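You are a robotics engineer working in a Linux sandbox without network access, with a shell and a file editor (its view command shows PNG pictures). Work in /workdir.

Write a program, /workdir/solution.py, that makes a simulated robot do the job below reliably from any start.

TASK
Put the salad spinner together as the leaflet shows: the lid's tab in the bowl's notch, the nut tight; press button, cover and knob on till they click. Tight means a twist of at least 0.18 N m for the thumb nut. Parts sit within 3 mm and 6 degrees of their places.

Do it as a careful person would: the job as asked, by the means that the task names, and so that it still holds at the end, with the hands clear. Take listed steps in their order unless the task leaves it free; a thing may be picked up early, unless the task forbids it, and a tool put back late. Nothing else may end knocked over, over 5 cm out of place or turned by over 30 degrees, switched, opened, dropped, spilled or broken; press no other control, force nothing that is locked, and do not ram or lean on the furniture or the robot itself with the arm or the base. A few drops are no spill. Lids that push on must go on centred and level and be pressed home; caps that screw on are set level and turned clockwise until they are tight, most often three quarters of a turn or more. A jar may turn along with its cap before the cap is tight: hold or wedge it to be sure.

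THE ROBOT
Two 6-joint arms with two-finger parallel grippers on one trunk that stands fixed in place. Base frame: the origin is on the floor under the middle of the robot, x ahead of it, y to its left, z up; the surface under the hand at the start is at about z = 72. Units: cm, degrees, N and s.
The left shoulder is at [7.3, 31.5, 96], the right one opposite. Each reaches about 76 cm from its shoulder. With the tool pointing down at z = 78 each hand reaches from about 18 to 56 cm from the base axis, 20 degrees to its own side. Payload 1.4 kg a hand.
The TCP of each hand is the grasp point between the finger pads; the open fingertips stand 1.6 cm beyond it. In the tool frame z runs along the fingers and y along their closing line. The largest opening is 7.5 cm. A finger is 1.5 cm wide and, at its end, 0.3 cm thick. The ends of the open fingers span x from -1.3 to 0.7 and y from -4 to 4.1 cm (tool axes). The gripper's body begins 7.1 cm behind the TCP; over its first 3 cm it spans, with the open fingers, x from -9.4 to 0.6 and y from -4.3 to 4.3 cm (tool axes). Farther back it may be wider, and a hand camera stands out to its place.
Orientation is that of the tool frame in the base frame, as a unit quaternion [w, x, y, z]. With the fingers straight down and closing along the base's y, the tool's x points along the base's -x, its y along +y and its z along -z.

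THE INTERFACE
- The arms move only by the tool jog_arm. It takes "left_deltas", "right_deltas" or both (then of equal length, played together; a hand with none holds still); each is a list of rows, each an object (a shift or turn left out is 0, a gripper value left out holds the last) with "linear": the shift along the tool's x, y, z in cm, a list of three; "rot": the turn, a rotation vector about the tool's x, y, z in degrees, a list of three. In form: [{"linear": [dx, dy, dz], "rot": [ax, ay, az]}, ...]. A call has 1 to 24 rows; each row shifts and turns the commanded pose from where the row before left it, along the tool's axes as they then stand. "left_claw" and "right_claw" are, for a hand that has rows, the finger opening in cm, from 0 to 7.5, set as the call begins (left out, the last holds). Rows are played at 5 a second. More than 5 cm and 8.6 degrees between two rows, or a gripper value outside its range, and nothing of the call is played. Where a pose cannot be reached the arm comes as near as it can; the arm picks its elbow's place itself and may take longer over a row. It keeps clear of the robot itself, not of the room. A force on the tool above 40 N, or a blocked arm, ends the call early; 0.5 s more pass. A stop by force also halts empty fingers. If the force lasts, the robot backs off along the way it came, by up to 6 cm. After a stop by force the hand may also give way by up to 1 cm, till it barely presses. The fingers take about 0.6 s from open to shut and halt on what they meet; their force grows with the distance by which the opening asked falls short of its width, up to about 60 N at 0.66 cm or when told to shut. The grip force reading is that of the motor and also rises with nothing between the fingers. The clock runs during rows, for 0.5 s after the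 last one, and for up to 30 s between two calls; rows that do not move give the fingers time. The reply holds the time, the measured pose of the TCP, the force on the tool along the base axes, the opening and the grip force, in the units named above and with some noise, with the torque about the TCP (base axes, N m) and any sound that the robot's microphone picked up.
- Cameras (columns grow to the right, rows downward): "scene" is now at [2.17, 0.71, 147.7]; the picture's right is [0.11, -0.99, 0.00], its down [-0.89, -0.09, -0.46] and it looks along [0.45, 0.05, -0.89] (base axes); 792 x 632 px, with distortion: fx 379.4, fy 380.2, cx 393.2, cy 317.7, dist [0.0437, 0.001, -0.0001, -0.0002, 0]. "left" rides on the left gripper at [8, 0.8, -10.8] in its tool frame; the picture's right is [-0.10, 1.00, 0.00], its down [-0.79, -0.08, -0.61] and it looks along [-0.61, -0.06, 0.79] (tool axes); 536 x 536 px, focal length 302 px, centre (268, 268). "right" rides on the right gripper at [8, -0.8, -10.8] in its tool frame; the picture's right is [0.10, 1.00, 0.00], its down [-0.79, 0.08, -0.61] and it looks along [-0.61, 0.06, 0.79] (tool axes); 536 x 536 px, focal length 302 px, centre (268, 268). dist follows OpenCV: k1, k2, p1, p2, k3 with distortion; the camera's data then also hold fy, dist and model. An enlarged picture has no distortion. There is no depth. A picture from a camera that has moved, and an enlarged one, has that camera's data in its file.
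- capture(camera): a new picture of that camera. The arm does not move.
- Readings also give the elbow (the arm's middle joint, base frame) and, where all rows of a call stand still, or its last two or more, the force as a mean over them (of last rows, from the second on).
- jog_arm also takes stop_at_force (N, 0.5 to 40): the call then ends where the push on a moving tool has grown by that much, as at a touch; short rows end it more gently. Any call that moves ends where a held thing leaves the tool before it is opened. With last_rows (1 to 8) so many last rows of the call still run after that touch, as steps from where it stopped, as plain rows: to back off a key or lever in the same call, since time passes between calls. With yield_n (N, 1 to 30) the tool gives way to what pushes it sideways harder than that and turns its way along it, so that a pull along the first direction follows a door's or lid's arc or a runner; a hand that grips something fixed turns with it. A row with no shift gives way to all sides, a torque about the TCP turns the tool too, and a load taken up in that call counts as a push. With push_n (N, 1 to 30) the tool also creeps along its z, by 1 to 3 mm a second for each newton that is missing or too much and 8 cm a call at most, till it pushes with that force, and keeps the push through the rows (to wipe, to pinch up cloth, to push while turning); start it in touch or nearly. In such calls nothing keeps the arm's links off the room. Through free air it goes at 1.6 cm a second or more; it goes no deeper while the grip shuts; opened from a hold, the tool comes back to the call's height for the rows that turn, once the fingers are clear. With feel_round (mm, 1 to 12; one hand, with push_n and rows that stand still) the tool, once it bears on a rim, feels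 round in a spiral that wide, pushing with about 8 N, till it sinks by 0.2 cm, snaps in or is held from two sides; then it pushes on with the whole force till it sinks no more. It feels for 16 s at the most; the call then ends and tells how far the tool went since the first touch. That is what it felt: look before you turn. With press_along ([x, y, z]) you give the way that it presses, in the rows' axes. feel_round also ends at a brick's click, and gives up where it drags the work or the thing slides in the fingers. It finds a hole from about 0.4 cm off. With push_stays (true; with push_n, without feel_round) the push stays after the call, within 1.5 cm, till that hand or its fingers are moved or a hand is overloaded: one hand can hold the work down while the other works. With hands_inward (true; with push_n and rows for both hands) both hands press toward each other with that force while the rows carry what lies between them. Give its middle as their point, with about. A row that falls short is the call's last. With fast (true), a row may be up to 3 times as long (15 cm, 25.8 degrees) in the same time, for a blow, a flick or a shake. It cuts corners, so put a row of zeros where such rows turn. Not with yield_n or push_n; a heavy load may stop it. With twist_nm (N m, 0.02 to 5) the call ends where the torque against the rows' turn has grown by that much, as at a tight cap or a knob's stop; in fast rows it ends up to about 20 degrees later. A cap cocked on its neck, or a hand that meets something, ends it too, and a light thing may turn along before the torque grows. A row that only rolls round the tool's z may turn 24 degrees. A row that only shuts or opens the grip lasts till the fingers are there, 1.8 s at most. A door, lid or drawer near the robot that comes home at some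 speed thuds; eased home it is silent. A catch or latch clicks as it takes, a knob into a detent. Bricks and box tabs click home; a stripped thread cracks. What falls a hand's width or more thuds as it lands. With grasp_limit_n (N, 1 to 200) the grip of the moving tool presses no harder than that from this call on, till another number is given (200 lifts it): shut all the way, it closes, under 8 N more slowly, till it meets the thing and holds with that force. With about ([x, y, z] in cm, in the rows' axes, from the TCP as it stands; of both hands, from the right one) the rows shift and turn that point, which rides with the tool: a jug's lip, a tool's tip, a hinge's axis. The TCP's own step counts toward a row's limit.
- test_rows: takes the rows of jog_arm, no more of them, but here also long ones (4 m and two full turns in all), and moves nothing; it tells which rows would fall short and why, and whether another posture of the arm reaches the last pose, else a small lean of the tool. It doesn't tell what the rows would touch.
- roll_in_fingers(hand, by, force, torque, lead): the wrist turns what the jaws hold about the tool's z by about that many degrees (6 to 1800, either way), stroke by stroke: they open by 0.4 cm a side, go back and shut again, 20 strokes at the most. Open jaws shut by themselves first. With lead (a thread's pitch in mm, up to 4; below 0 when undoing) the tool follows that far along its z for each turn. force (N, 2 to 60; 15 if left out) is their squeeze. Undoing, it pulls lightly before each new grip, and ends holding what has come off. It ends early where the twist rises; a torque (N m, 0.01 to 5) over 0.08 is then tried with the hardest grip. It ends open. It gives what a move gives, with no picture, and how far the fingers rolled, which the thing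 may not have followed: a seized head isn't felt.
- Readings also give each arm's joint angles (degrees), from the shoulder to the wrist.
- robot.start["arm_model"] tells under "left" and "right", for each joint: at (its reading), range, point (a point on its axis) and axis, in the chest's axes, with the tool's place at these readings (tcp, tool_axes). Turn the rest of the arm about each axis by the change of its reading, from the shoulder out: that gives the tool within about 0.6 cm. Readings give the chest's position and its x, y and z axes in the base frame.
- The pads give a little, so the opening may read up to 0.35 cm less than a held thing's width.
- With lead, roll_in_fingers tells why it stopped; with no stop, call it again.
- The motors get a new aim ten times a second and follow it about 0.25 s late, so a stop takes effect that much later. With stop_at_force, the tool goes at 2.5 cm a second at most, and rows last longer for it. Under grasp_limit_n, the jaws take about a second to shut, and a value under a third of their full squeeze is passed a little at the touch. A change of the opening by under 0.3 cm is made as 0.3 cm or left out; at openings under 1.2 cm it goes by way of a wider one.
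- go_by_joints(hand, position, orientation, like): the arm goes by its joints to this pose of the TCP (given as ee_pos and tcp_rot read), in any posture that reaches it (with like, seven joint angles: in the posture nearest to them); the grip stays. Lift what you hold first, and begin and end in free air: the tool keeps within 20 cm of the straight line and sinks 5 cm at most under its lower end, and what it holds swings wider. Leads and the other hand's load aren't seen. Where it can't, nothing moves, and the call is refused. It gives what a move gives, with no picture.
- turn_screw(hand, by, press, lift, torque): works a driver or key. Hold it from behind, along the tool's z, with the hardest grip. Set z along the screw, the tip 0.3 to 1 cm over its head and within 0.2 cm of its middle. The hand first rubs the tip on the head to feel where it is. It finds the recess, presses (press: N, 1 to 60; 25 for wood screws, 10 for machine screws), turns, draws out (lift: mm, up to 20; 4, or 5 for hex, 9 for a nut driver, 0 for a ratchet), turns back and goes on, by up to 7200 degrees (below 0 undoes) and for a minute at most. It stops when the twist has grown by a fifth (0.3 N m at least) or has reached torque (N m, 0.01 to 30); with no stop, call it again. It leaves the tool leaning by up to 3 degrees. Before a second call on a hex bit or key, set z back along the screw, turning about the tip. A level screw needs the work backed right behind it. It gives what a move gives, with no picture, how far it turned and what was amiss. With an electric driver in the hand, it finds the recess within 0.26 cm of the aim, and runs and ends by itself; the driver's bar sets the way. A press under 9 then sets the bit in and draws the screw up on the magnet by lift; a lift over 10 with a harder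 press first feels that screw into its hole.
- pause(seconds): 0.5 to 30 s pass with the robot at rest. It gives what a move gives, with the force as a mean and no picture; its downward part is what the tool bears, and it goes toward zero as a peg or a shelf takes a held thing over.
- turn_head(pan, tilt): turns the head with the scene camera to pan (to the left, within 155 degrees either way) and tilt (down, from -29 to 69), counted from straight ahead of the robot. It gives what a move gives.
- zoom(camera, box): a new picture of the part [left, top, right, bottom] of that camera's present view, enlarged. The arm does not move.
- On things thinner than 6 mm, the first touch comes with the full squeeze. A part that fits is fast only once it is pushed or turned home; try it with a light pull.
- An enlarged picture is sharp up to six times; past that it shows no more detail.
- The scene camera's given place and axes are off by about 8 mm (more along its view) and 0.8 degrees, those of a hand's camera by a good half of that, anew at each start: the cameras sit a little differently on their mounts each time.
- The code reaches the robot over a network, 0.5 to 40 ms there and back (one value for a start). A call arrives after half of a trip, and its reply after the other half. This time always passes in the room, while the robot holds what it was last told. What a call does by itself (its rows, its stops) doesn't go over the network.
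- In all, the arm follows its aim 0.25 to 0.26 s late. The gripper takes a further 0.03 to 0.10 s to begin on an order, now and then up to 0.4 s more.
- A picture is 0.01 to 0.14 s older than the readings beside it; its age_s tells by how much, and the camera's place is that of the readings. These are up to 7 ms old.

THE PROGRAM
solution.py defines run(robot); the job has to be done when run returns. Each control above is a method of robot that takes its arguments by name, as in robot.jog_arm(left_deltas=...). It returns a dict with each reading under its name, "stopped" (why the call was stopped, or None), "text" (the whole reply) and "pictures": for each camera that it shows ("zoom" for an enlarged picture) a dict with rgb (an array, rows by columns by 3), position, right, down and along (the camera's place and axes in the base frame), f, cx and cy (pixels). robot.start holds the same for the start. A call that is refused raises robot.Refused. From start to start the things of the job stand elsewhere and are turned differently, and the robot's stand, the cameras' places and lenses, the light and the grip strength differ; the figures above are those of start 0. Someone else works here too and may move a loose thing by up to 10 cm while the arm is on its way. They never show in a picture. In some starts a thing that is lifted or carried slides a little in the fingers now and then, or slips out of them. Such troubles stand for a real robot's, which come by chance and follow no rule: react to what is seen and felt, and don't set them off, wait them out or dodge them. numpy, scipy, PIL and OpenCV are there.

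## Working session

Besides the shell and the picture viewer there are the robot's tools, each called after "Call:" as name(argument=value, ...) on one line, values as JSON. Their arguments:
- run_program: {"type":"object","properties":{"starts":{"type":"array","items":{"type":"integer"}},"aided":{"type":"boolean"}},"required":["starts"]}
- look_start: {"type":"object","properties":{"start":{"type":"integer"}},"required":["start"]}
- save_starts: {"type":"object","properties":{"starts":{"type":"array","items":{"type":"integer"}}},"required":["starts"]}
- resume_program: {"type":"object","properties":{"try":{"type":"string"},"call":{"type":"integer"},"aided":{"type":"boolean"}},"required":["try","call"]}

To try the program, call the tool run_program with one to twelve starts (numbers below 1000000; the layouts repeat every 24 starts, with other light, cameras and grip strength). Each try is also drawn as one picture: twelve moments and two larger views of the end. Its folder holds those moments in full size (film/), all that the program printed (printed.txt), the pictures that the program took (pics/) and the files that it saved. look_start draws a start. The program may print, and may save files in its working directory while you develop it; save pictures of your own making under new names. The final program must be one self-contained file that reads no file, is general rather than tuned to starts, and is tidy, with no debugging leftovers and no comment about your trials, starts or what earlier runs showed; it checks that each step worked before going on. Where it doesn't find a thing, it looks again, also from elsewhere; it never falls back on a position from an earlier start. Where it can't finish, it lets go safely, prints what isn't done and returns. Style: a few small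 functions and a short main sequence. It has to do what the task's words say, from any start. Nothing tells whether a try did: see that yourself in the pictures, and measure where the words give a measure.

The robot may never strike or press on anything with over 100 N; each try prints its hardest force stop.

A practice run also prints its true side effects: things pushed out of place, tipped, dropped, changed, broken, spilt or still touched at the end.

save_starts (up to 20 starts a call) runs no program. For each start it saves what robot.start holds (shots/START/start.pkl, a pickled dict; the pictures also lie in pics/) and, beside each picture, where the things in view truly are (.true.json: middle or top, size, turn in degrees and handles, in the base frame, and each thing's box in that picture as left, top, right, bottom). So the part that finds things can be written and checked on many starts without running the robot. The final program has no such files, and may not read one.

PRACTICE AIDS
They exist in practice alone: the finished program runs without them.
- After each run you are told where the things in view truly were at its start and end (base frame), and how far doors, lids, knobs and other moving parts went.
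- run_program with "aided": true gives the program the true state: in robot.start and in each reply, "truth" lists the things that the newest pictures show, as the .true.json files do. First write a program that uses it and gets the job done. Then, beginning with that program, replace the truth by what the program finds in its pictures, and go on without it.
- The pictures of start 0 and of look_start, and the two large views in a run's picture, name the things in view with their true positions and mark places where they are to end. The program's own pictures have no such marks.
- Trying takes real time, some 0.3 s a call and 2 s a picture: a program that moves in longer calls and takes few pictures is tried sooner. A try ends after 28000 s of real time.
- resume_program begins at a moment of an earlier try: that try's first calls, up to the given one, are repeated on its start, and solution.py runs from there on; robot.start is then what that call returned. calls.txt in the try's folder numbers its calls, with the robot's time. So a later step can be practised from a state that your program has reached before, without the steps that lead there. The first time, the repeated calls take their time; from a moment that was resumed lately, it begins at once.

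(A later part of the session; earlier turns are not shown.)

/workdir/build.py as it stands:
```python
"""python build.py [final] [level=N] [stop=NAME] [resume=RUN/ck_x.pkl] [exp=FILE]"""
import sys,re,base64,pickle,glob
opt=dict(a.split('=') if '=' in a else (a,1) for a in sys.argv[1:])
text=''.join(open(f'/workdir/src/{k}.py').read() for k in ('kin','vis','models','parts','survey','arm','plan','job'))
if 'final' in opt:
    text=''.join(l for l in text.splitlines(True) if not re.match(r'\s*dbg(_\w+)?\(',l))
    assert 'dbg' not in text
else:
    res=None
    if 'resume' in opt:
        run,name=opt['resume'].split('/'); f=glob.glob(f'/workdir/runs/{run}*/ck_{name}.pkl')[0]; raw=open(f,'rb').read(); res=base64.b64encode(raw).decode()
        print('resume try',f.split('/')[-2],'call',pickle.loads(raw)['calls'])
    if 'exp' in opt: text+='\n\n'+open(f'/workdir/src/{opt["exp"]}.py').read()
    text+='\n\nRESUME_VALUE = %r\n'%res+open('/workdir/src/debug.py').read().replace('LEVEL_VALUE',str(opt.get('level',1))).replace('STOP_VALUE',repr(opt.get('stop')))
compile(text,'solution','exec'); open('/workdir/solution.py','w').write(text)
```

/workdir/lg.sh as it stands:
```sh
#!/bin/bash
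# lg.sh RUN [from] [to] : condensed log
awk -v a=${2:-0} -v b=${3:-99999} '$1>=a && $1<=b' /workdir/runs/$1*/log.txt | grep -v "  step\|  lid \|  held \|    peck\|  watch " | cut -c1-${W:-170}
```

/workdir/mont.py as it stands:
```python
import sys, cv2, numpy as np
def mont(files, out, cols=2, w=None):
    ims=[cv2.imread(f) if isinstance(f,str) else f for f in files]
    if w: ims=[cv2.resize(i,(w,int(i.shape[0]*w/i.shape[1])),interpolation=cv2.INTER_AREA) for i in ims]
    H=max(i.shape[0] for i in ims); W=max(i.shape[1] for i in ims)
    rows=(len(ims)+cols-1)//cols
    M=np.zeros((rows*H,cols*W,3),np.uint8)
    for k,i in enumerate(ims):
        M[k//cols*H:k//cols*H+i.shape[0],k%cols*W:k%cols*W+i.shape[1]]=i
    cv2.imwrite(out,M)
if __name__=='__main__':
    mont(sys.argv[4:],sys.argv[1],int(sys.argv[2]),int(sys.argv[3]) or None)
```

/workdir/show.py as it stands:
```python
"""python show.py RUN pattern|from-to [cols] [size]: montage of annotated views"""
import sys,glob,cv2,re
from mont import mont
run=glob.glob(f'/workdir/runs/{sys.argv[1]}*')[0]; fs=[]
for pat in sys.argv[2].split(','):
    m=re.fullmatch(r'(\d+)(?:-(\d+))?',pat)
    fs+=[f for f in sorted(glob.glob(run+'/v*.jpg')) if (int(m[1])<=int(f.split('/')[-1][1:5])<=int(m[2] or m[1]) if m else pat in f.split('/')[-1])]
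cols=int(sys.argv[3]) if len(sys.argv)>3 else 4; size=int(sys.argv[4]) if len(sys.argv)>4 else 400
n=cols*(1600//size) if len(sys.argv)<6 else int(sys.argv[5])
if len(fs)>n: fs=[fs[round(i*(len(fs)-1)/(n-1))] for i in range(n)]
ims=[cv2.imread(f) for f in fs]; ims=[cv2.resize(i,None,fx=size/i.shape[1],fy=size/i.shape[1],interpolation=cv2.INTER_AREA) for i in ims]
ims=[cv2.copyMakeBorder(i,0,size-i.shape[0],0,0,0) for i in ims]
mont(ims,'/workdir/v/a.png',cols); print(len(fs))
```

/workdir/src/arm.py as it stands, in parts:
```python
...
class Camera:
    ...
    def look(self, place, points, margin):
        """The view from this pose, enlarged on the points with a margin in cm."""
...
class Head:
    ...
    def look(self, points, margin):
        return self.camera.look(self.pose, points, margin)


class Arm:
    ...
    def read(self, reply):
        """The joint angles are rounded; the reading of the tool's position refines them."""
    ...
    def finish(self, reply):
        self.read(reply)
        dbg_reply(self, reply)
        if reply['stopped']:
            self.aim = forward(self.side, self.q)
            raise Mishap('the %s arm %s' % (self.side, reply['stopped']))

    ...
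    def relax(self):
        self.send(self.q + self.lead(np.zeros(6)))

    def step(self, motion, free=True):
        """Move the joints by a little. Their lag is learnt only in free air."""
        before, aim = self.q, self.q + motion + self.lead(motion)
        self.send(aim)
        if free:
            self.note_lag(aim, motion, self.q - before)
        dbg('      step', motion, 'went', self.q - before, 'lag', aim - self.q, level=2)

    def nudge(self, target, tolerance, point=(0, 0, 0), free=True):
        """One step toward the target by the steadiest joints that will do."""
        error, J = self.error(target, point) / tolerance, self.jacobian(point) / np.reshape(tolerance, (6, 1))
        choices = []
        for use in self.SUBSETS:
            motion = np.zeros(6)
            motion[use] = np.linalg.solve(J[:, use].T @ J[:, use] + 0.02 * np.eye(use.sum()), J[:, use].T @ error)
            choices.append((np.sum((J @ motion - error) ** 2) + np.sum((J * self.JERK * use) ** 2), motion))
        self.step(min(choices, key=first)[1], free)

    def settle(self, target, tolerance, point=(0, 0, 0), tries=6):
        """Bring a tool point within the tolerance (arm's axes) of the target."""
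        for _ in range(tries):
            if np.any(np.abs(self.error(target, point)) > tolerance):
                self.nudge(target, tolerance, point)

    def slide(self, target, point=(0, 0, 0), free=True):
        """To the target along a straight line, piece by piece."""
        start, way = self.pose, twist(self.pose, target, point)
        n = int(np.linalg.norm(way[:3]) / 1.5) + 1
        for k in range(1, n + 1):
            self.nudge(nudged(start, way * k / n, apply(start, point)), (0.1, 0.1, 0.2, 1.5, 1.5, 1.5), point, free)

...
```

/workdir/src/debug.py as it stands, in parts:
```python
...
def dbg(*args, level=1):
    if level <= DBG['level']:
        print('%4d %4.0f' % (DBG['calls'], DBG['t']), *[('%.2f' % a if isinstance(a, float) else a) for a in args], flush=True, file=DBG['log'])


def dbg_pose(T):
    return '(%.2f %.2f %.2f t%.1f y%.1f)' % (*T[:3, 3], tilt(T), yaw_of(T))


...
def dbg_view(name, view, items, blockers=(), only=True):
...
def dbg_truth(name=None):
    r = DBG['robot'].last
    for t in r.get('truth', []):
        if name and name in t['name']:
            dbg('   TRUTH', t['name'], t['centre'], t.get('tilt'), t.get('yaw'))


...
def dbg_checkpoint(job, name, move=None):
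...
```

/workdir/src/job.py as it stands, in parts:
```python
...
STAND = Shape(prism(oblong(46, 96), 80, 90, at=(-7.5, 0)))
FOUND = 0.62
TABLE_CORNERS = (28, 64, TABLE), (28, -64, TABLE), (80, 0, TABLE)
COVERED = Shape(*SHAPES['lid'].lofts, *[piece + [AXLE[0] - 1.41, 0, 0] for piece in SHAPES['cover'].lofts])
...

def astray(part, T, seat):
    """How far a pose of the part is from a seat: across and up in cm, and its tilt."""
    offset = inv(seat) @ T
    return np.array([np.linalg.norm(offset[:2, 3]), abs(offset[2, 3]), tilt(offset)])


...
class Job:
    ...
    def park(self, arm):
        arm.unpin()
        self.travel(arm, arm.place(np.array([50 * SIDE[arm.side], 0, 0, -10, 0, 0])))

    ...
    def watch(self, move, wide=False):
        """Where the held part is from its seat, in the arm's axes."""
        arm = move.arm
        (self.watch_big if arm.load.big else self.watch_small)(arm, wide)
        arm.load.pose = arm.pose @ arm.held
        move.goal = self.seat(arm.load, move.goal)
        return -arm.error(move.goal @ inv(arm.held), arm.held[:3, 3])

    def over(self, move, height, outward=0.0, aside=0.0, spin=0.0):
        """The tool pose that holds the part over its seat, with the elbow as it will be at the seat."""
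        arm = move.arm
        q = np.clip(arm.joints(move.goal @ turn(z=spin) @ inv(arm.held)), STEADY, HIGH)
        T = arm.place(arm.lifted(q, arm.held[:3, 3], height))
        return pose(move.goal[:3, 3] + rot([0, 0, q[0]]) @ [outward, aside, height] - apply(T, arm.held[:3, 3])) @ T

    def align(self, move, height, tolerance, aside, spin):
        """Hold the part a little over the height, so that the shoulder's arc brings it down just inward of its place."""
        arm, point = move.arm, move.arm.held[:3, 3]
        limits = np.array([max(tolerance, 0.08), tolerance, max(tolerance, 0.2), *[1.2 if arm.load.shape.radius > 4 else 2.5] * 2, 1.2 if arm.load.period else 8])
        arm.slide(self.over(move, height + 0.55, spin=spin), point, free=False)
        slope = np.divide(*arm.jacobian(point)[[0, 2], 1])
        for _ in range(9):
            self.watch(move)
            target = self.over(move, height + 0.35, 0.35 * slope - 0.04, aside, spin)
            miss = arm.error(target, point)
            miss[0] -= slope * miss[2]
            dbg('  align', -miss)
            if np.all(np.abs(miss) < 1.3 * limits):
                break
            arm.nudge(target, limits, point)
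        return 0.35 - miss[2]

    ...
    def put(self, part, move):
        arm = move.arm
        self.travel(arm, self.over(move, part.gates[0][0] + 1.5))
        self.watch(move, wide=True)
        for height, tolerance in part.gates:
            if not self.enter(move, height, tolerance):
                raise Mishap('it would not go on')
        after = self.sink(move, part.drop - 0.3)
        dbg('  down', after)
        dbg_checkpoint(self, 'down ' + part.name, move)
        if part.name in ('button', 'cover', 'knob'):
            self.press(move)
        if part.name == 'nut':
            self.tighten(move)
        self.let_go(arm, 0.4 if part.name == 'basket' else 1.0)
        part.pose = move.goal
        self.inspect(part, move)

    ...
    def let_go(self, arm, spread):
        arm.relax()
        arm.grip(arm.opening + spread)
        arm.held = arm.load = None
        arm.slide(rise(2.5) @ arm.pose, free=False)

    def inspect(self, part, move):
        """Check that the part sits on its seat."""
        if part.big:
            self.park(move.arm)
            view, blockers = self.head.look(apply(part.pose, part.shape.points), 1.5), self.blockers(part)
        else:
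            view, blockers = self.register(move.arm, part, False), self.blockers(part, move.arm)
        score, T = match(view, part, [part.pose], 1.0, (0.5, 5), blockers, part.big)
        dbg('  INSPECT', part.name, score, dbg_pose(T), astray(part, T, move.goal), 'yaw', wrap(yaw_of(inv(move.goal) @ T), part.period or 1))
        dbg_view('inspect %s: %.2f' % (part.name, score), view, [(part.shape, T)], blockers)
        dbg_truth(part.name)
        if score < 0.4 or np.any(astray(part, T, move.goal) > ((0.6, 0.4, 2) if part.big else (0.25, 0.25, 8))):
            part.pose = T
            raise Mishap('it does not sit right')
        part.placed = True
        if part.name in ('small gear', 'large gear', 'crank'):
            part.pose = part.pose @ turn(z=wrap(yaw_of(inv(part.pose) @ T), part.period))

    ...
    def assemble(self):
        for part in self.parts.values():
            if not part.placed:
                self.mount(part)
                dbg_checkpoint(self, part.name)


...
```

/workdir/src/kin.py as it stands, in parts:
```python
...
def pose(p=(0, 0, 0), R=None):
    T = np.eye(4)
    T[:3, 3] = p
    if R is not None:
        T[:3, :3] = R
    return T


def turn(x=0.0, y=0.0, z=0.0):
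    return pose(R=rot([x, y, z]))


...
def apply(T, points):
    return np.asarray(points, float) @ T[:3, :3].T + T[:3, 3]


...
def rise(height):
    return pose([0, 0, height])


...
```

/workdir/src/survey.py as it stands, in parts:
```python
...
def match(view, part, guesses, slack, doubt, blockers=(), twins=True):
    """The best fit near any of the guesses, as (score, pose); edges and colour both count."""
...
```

View /workdir/v/a.png

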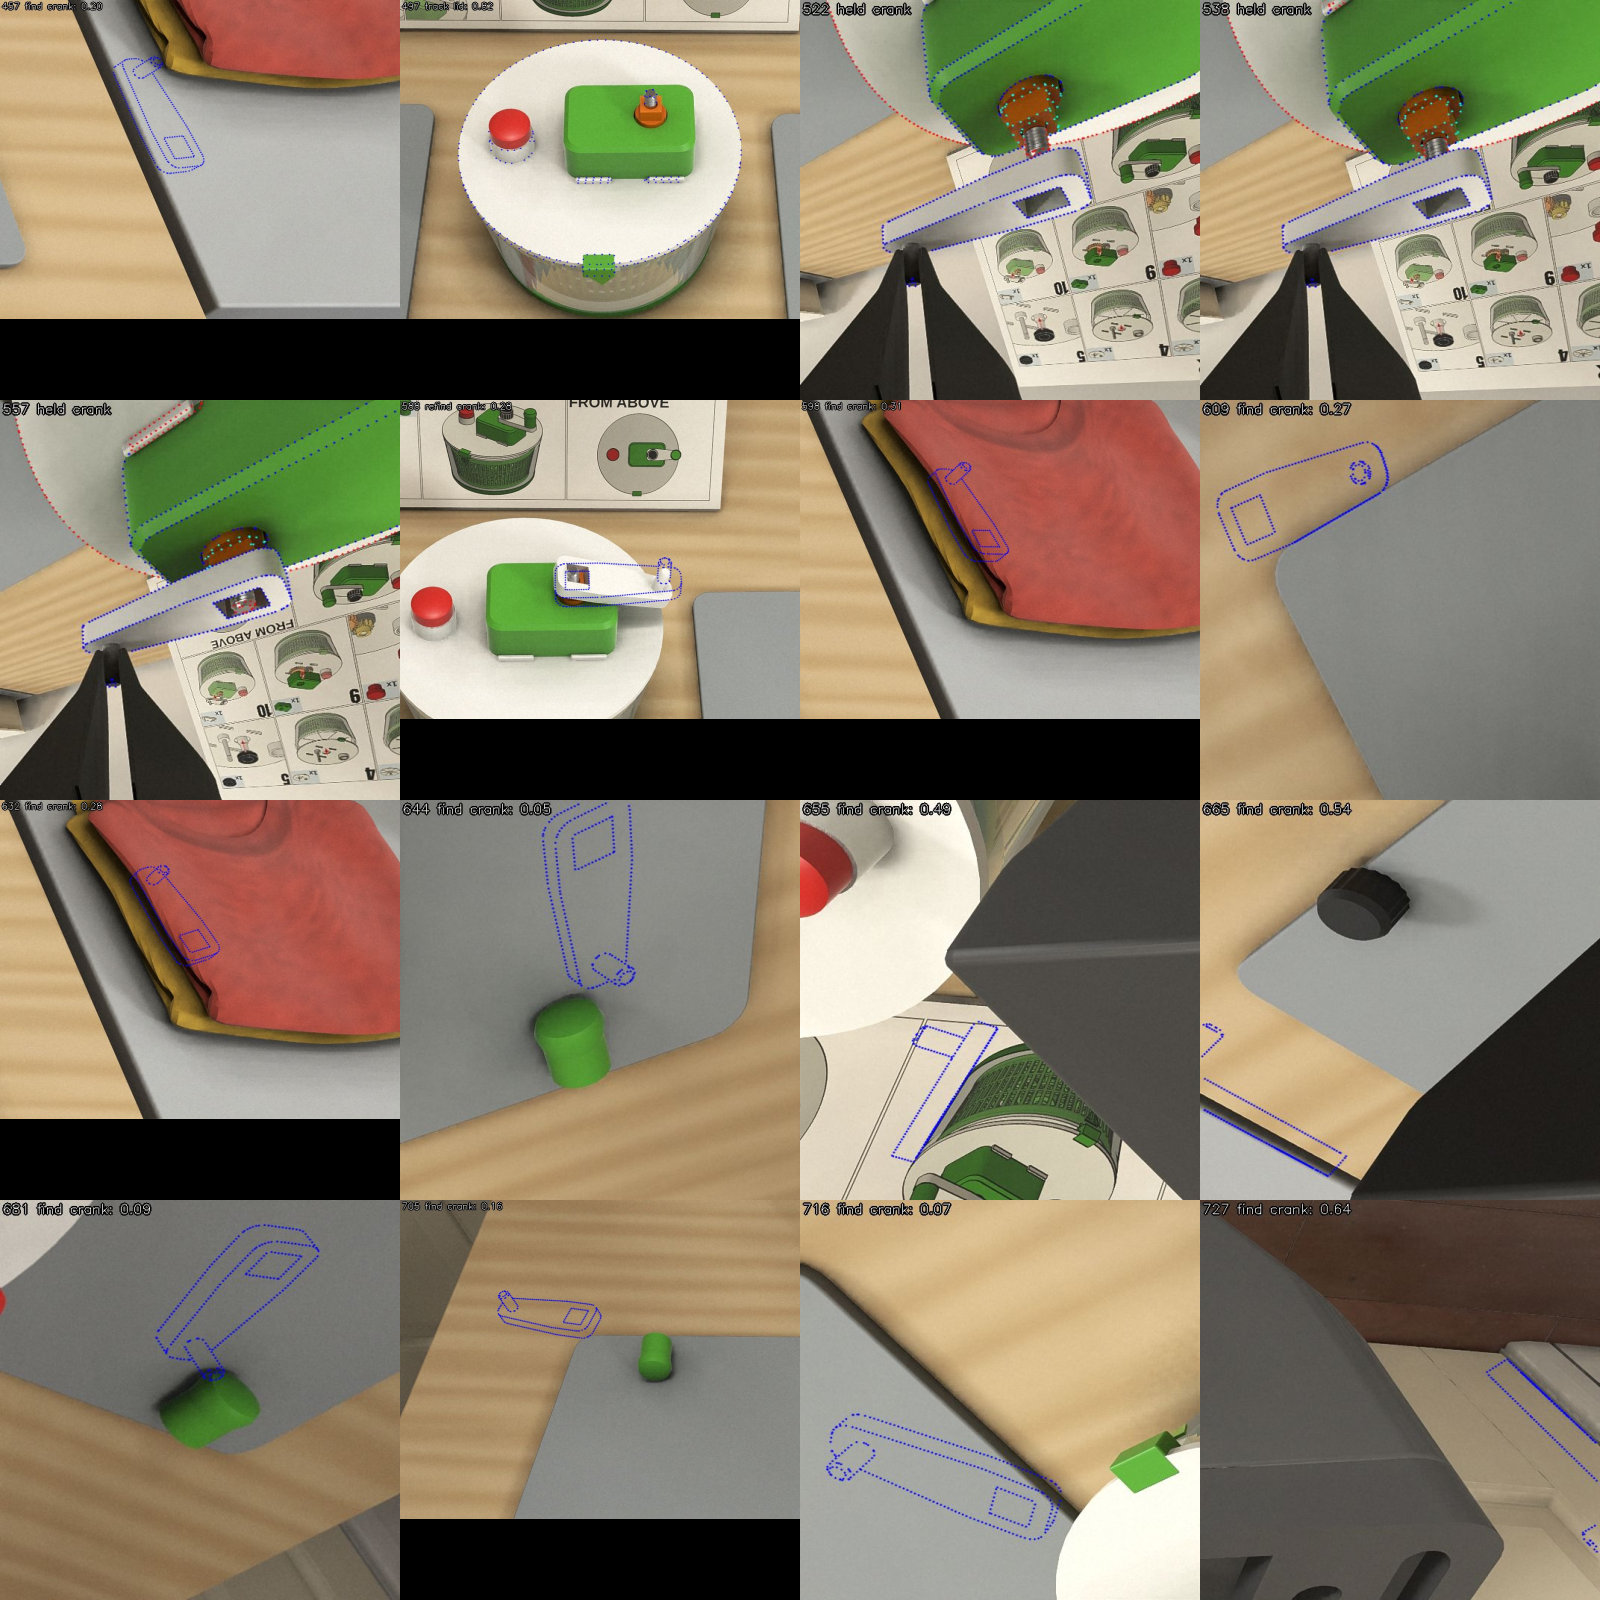

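```bash
cd /workdir; python show.py 030 561,570,575,580 2 640; awk '$1>=561 && $1<=580' runs/030_start1/log.txt | cut -c1-175
```

```text
4
 561  627   lid 0.85 [-0.06 -0.01 -0.22  0.05  0.13 -0.02]
 561  627   held 0.89 [-0.    0.    0.    0.04 -0.07  0.03] opening 0.67
 561  627   align [-0.   -0.03  0.47  2.13 -0.86  0.17]
 562  628       step [0.   0.49 0.   0.   0.   0.  ] went [-0.02  0.6   0.    0.   -0.01  0.  ] lag [ 0.03  1.66 -0.14 -0.08 -0.02  0.11]
 563  629       peck 0.74 lag [ 0.03  1.67 -0.14 -0.11 -0.05  0.11]
 564  630       peck 1.03 lag [ 0.05  1.66 -0.13 -0.09 -0.04  0.11]
 565  630       peck 1.04 lag [ 0.01  1.95 -0.13 -0.08 -0.02  0.11]
 566  631       peck 1.05 lag [ 0.03  2.25 -0.15 -0.01 -0.05  0.11]
 567  632       peck 1.05 lag [ 0.05  2.41 -0.15 -0.95 -0.14  0.11]
 568  633       peck 1.14 lag [-0.01  2.56 -0.05 -1.59 -0.03  0.01]
 569  633       peck 1.23 lag [ 0.01  2.55  0.26 -1.72 -0.15  0.01]
 570  633   lid 0.74 [-0.01 -0.06 -0.03  0.01  0.05  0.02]
 570  633   held 0.89 [-0.03  0.04  0.12  1.38  1.61  0.06] opening 0.67
 570  633   PECK crank 0.90 to [0.2  0.02 0.06 2.3  1.29 0.26]
 571  635       step [ 0.    0.46  0.   -0.2   0.    0.  ] went [ 0.   -0.03  0.03 -0.2   0.07  0.01] lag [ 0.    2.24 -0.17 -1.42 -0.1   0.1 ]
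 572  635       step [ 0.    0.51  0.   -0.23  0.    0.  ] went [ 0.02  0.03 -0.04 -0.01  0.01 -0.  ] lag [-0.01  2.23 -0.1  -1.64 -0.03  0.11]
 573  636       step [ 0.    0.51  0.   -0.23  0.    0.  ] went [0. 0. 0. 0. 0. 0.] lag [ 0.    2.26 -0.14 -1.64 -0.03  0.11]
 574  637       step [ 0.    0.51  0.   -0.23  0.    0.  ] went [ 0.    0.01  0.   -0.   -0.    0.  ] lag [ 0.    2.25 -0.14 -1.64 -0.02  0.11]
 575  637   lid 0.73 [ 0.05 -0.02  0.03 -0.    0.02  0.03]
 575  637   held 0.90 [-0.04  0.    0.01  0.06  0.29  0.34] opening 0.67
 575  637   down [0.18 0.02 0.08 2.23 1.34 0.64]
 575  637 == checkpoint down crank real 96
 578  641       step [ 0.   -1.31  0.    0.5   0.    0.  ] went [ 0.03 -1.44  0.04  0.36  0.01 -0.1 ] lag [-0.03 -2.25 -0.18  1.4  -0.04  0.21]
 579  641       step [ 0.   -1.19  0.    0.48  0.    0.25] went [-0.07 -1.18 -0.02  0.77  0.11  0.5 ] lag [ 0.07 -2.35 -0.12  0.97 -0.13  0.76]
 580  641   lid 0.79 [-0.   -0.01  0.13  0.04 -0.09 -0.01]
 580  641   INSPECT crank 0.20 (54.71 0.18 87.25 t3.2 y-87.8) [0.82 1.5  3.19] yaw 1.14
 580  641    TRUTH crank arm [55.2, -3.5, 86.8] 17 -88.00
 580  641    TRUTH crank knob [63.6, 40.3, 74.0] 85 -68.00
 580  641   MISHAP crank it does not sit right
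```

View /workdir/v/a.png

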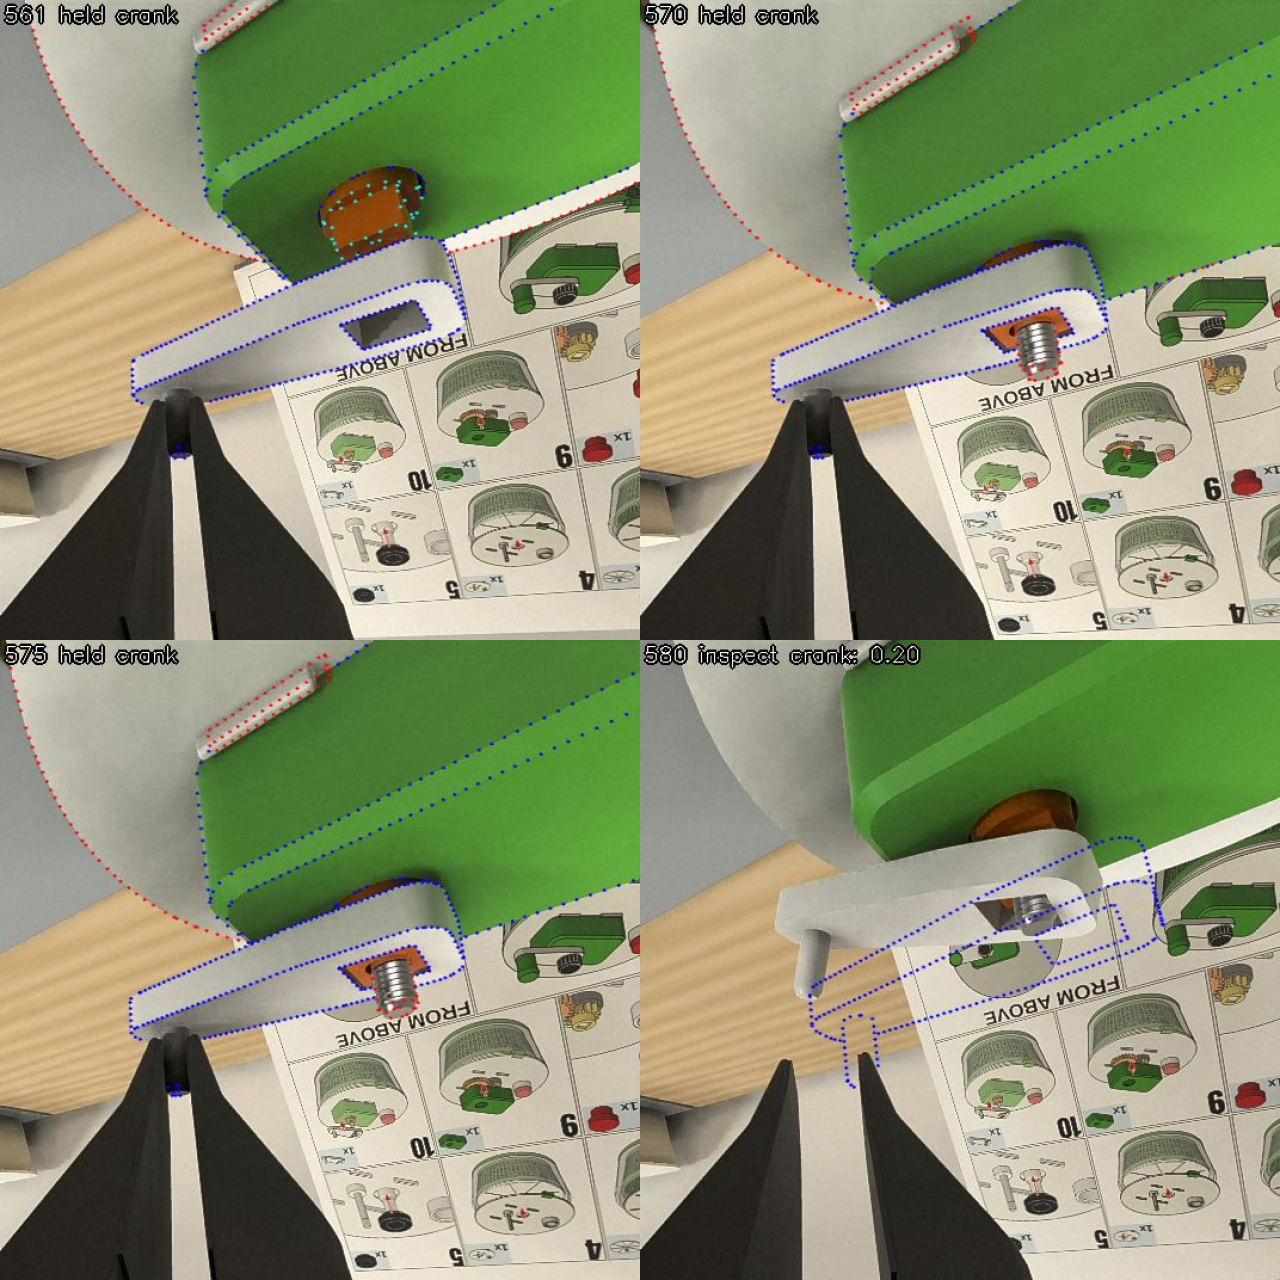

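```bash
cd /workdir; cat > src/exp_a.py <<'E'
def experiment(job):
    move = job.move; arm = move.arm; part = arm.load
    def note(name):
        v = arm.look(apply(move.goal, part.shape.points), 3); dbg_view(name, v, [])
        dbg(name, 'tcp', arm.pose[:3, 3], 'open', arm.opening); dbg_truth('crank arm')
    note('start')
    arm.relax(); note('relaxed')
    arm.finish(job.robot.jog_arm(left_deltas=[{'linear': [0, 0, 0]}], left_claw=1.2)); note('opened')
    for k in range(3):
        job.robot.pause(seconds=1 + 2 * k); note('pause')
    arm.held = arm.load = None
    arm.slide(rise(2.5) @ arm.pose, free=False); note('lifted')
    job.robot.pause(seconds=10); note('pause')
E
python build.py level=2 resume=030/down_crank exp=exp_a
```

```text
resume try 030_start1 call 575
```

Call:
resume_program(try="030_start1", call=575, aided=true)

```text
start 1: the program ran to its end; ended at 663 s after 16 calls; force stops 0; side effects: none; picture: runs/031_start1/film.png
truly, at the start (base frame, cm): spinner basket middle [55.0, -19.8, 76.5], turned -90.0 degrees; drive plate middle [61.4, -40.7, 75.2], turned 12.0 degrees; spinner lid middle [56.0, 27.3, 76.0], turned -91.0 degrees; bearing bush middle [40.0, 21.3, 73.5], turned 5.0 degrees; small gear middle [39.4, 28.9, 73.6], turned 3.0 degrees; large gear middle [37.4, 36.5, 74.6], turned 102.0 degrees; crank arm middle [38.7, -26.1, 74.1], turned 97.0 degrees; brake button middle [40.1, 47.1, 74.0], turned 83.0 degrees; gear cover middle [35.4, -2.0, 73.6], turned -58.0 degrees; thumb nut middle [36.6, -39.2, 73.5], turned 119.0 degrees; left drying board middle [51.8, 32.4, 72.4], turned -91.0 degrees; spinner bowl middle [55.0, 3.0, 76.9], turned -90.0 degrees; right drying board middle [50.6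, -29.8, 72.4], turned -90.0 degrees
truly, at the end (base frame, cm): spinner basket middle [54.9, 2.9, 76.6], turned -51.0 degrees; spinner lid middle [54.8, 2.9, 84.4], turned -89.0 degrees; large gear middle [55.1, -0.6, 84.8], turned 92.0 degrees; crank arm middle [55.2, -3.5, 86.8], turned -88.0 degrees; brake button middle [54.9, 8.9, 83.5], turned 21.0 degrees; gear cover middle [55.0, 0.9, 83.8], turned -89.0 degrees; thumb nut middle [36.6, -39.2, 73.5], turned 119.0 degrees; crank knob middle [63.6, 40.3, 74.0], turned -68.0 degrees; spinner bowl middle [54.9, 2.9, 76.9], turned -89.0 degrees; right drying board middle [50.6, -29.8, 72.4], turned -90.0 degrees; salad spinner leaflet middle [84.4, 7.7, 85.3], turned -91.0 degrees; left drying board middle [51.8, 32.4, 72.4], turned -91.0 degrees
real time 80 s, cpu 2 s, calls 591
```

```bash
cd /workdir; ./lg.sh 031 | head -80
```

```text
 576    0 start tcp [53.88 -5.83 88.24] open 0.67
 576    0    TRUTH crank arm [55.2, -3.3, 86.9] 3 -88.00
 578  639 relaxed tcp [53.9  -5.81 88.34] open 0.67
 578  639    TRUTH crank arm [55.2, -3.3, 86.9] 3 -88.00
 580  640 opened tcp [53.92 -5.78 88.35] open 1.17
 580  640    TRUTH crank arm [55.2, -3.4, 86.8] 12 -88.00
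 582  642 pause tcp [53.92 -5.78 88.35] open 1.17
 582  642    TRUTH crank arm [55.2, -3.4, 86.8] 12 -88.00
 584  645 pause tcp [53.92 -5.78 88.35] open 1.17
 584  645    TRUTH crank arm [55.2, -3.4, 86.8] 12 -88.00
 586  651 pause tcp [53.92 -5.78 88.35] open 1.17
 586  651    TRUTH crank arm [55.2, -3.4, 86.8] 12 -88.00
 589  652 lifted tcp [53.88 -5.74 90.97] open 1.17
 589  652    TRUTH crank arm [55.2, -3.5, 86.8] 18 -88.00
 591  663 pause tcp [53.88 -5.74 90.97] open 1.17
 591  663    TRUTH crank arm [55.2, -3.5, 86.8] 18 -88.00
```

```bash
cd /workdir
python - <<'E'
s=open('src/job.py').read()
s=s.replace("""        score, T = match(view, part, [part.pose], 1.0, (0.5, 5), blockers, part.big)
        dbg('  INSPECT', part.name, score, dbg_pose(T), astray(part, T, move.goal),""","""        places = [move.goal] + [move.goal @ TIPPED] * (part.name == 'crank')
        score, T = match(view, part, places, 1.0, (0.5, 5), blockers, part.big)
        part.pose = min(places, key=lambda place: astray(T, place)[2])
        dbg('  INSPECT', part.name, score, dbg_pose(T), astray(T, part.pose),""")
s=s.replace("np.any(astray(part, T, move.goal) >","np.any(astray(T, part.pose) >")
s=s.replace("def astray(part, T, seat):\n    \"\"\"How far a pose of the part is","def astray(T, seat):\n    \"\"\"How far a pose is")
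s=s.replace("if part.name in ('small gear', 'large gear', 'crank'):","if part.name in ('small gear', 'large gear'):")
s=s.replace("FOUND = 0.62\n","FOUND = 0.68\n# Till the nut holds it down, the crank tips by its own weight.\nTIPPED = rise(0.67) @ turn(y=17)\n")
s=s.replace("""        self.watch(move, wide=True)
        for height""","""        self.watch(move, wide=True)
        arm.settle(self.over(move, part.gates[0][0] + 1.2), (0.3, 0.3, 0.4, 0.6, 0.6, 0.6), arm.held[:3, 3], 3)
        for height""")
s=s.replace("""            if np.all(np.abs(miss) < 1.3 * limits):
                break
            arm.nudge(target, limits, point)
""","""            if np.all(np.abs(miss) < 1.3 * limits) or not arm.nudge(target, limits, point):
                break
""")
open('src/job.py','w').write(s)
s=open('src/arm.py').read()
s=s.replace('''"""One step toward the target by the steadiest joints that will do."""''','''"""One step toward the target by the steadiest joints that will do. Gives whether any was worth while."""''')
s=s.replace("""        self.step(min(choices, key=first)[1], free)
""","""        cost, motion = min(choices, key=first)
        if cost < error @ error - 0.3:
            self.step(motion, free)
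        return cost < error @ error - 0.3
""")
open('src/arm.py','w').write(s)
E
cat > src/exp_a.py <<'E'
def experiment(job):
    move = job.move; arm = move.arm; part = arm.load
    job.let_go(arm, 1.0); part.pose = move.goal; job.inspect(part, move); job.park(arm)
    dbg_checkpoint(job, 'crank')
    job.parts['nut'].drop = 0.4
    job.assemble()
E
python build.py level=2 resume=030/down_crank exp=exp_a stop=down_nut
```

```text
resume try 030_start1 call 575
```

Call:
resume_program(try="030_start1", call=575, aided=true)

```text
start 1: the program ran to its end; ended at 727 s after 99 calls; force stops 1, the hardest at 45 N; side effects: sp crank is still touched; sp nut is still touched; picture: runs/032_start1/film.png
truly, at the start (base frame, cm): spinner basket middle [55.0, -19.8, 76.5], turned -90.0 degrees; drive plate middle [61.4, -40.7, 75.2], turned 12.0 degrees; spinner lid middle [56.0, 27.3, 76.0], turned -91.0 degrees; bearing bush middle [40.0, 21.3, 73.5], turned 5.0 degrees; small gear middle [39.4, 28.9, 73.6], turned 3.0 degrees; large gear middle [37.4, 36.5, 74.6], turned 102.0 degrees; crank arm middle [38.7, -26.1, 74.1], turned 97.0 degrees; brake button middle [40.1, 47.1, 74.0], turned 83.0 degrees; gear cover middle [35.4, -2.0, 73.6], turned -58.0 degrees; thumb nut middle [36.6, -39.2, 73.5], turned 119.0 degrees; left drying board middle [51.8, 32.4, 72.4], turned -91.0 degrees; spinner bowl middle [55.0, 3.0, 76.9], turned -90.0 degrees; right drying board middle [50.6, -29.8, 72.4], turned -90.0 degrees
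truly, at the end (base frame, cm): spinner basket middle [54.9, 2.9, 76.6], turned -51.0 degrees; drive plate middle [54.9, 2.9, 82.1], turned 60.0 degrees; spinner lid middle [34.9, -35.7, 76.0], turned -122.0 degrees; large gear middle [33.1, -38.7, 76.4], turned 61.0 degrees; crank arm middle [31.8, -41.0, 78.5], turned -121.0 degrees; brake button middle [38.2, -30.7, 75.1], turned -12.0 degrees; gear cover middle [33.9, -37.5, 75.4], turned -122.0 degrees; thumb nut middle [33.2, -38.7, 79.7], turned 117.0 degrees; crank knob middle [63.6, 40.3, 74.0], turned -68.0 degrees; right drying board middle [50.6, -29.8, 72.4], turned -90.0 degrees
nut: the lid is out of sight; trying again
^^^^^^
  File "solution.py", line 726, in finish
    raise Mishap('the %s arm %s' % (self.side, reply['stopped']))
<run_path>.Mishap: the right arm stopped (right hand): the force on the tool passed its limit at 45 N (the readings are from after the stop); the commanded pose is now the measured one

real time 126 s, cpu 15 s, calls 674
```

```bash
cd /workdir; ./lg.sh 032 | head -60; python show.py 032 inspect,held 4 400 8
```

```text
 580  642   INSPECT crank 0.83 (54.39 -0.59 86.47 t17.8 y-88.1) [0.05 0.06 0.88] yaw 0.84
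 580  642    TRUTH crank arm [55.2, -3.5, 86.8] 18 -88.00
 582  649 == checkpoint crank real 10
 583  649   track lid 0.82 [ 0.06 -0.05  0.    0.02  0.01  0.72]
 584  649   refind nut 0.85 (36.52 -39.84 71.93 t0.5 y-0.2)
 584  649   plan nut right home cost 0.23 q [ -18.6    24.6    59.12 -119.19    3.13    0.09] [ 32.37  47.7  -27.17 -54.41  -8.36 -17.33] grip [-0.64  0.17  1.74]
 588  656   sight nut 0.80 (35.90 -39.39 72.54 t1.2 y0.6) [-0.41  0.2   0.13 -0.29  1.14 -0.01]
 592  661   sight nut 0.78 (35.82 -39.42 72.63 t1.4 y-1.6) [-0.08 -0.04  0.09  0.03  0.2  -0.  ]
 595  663   sight nut 0.75 (35.87 -39.44 72.66 t1.3 y-0.8) [ 0.05 -0.01  0.03 -0.02 -0.07  0.  ]
 598  665   at grip [ 0.02  0.06 -0.   -0.2  -0.65  0.47]
 600  668   gripped 2.49 want 2.60 [-0.    0.04 -0.01 -0.11 -0.57  0.43]
 603  670 == checkpoint held nut real 25
 609  679   align [-0.02  0.03  0.25 -0.14 -0.34 -0.23]
 619  686   PECK nut 1.15 to [ 0.1  -0.02  0.75 -0.11  0.32 -0.06]
 621  687   align [ 0.14 -0.03 -0.72 -0.14  1.43 -0.13]
 623  689   align [ 0.17 -0.02 -0.74 -0.02  1.48 -0.34]
 625  690   align [ 0.17 -0.02 -0.74 -0.14  1.54 -0.39]
 627  691   align [-0.31  0.    0.63 -0.01  1.19 -0.5 ]
 629  692   align [-0.05  0.01  0.42 -0.07  0.92 -0.49]
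 631  693   align [-0.01  0.01  0.02 -0.19  1.22 -0.33]
 642  701   PECK nut 1.15 to [ 0.1  -0.01  0.77 -0.37  0.37 -0.25]
 644  702   align [ 0.14 -0.06 -0.71 -0.33  1.47 -0.25]
 646  703   align [ 0.18 -0.06 -0.73 -0.31  1.45 -0.35]
 648  705   align [-0.03  0.02  1.19  0.25 -0.02 -0.98]
 650  706   align [-0.11 -0.01  0.48  0.17  0.89 -0.99]
 652  707   align [-0.08 -0.01 -0.26  0.1   1.64 -0.98]
 662  714   PECK nut 1.15 to [ 0.09 -0.02  0.76 -0.21  0.4  -0.97]
 664  715   align [ 0.14  0.02 -0.7  -0.35  1.5  -0.52]
 666  716   align [ 0.17  0.03 -0.71 -0.6   1.49 -0.23]
 668  717   align [ 0.18  0.04 -0.71 -0.7   1.46 -0.11]
 670  718   align [ 0.29  0.   -0.8  -0.21  1.44  2.1 ]
 672  720   MISHAP nut the lid is out of sight
 674  727    REPLY go_by_joints ['stopped (right hand): the force on the tool passed its limit at 45 N (the readings are from after the stop); the commanded pose is now t
 674  727 Traceback (most recent call last):
8
```

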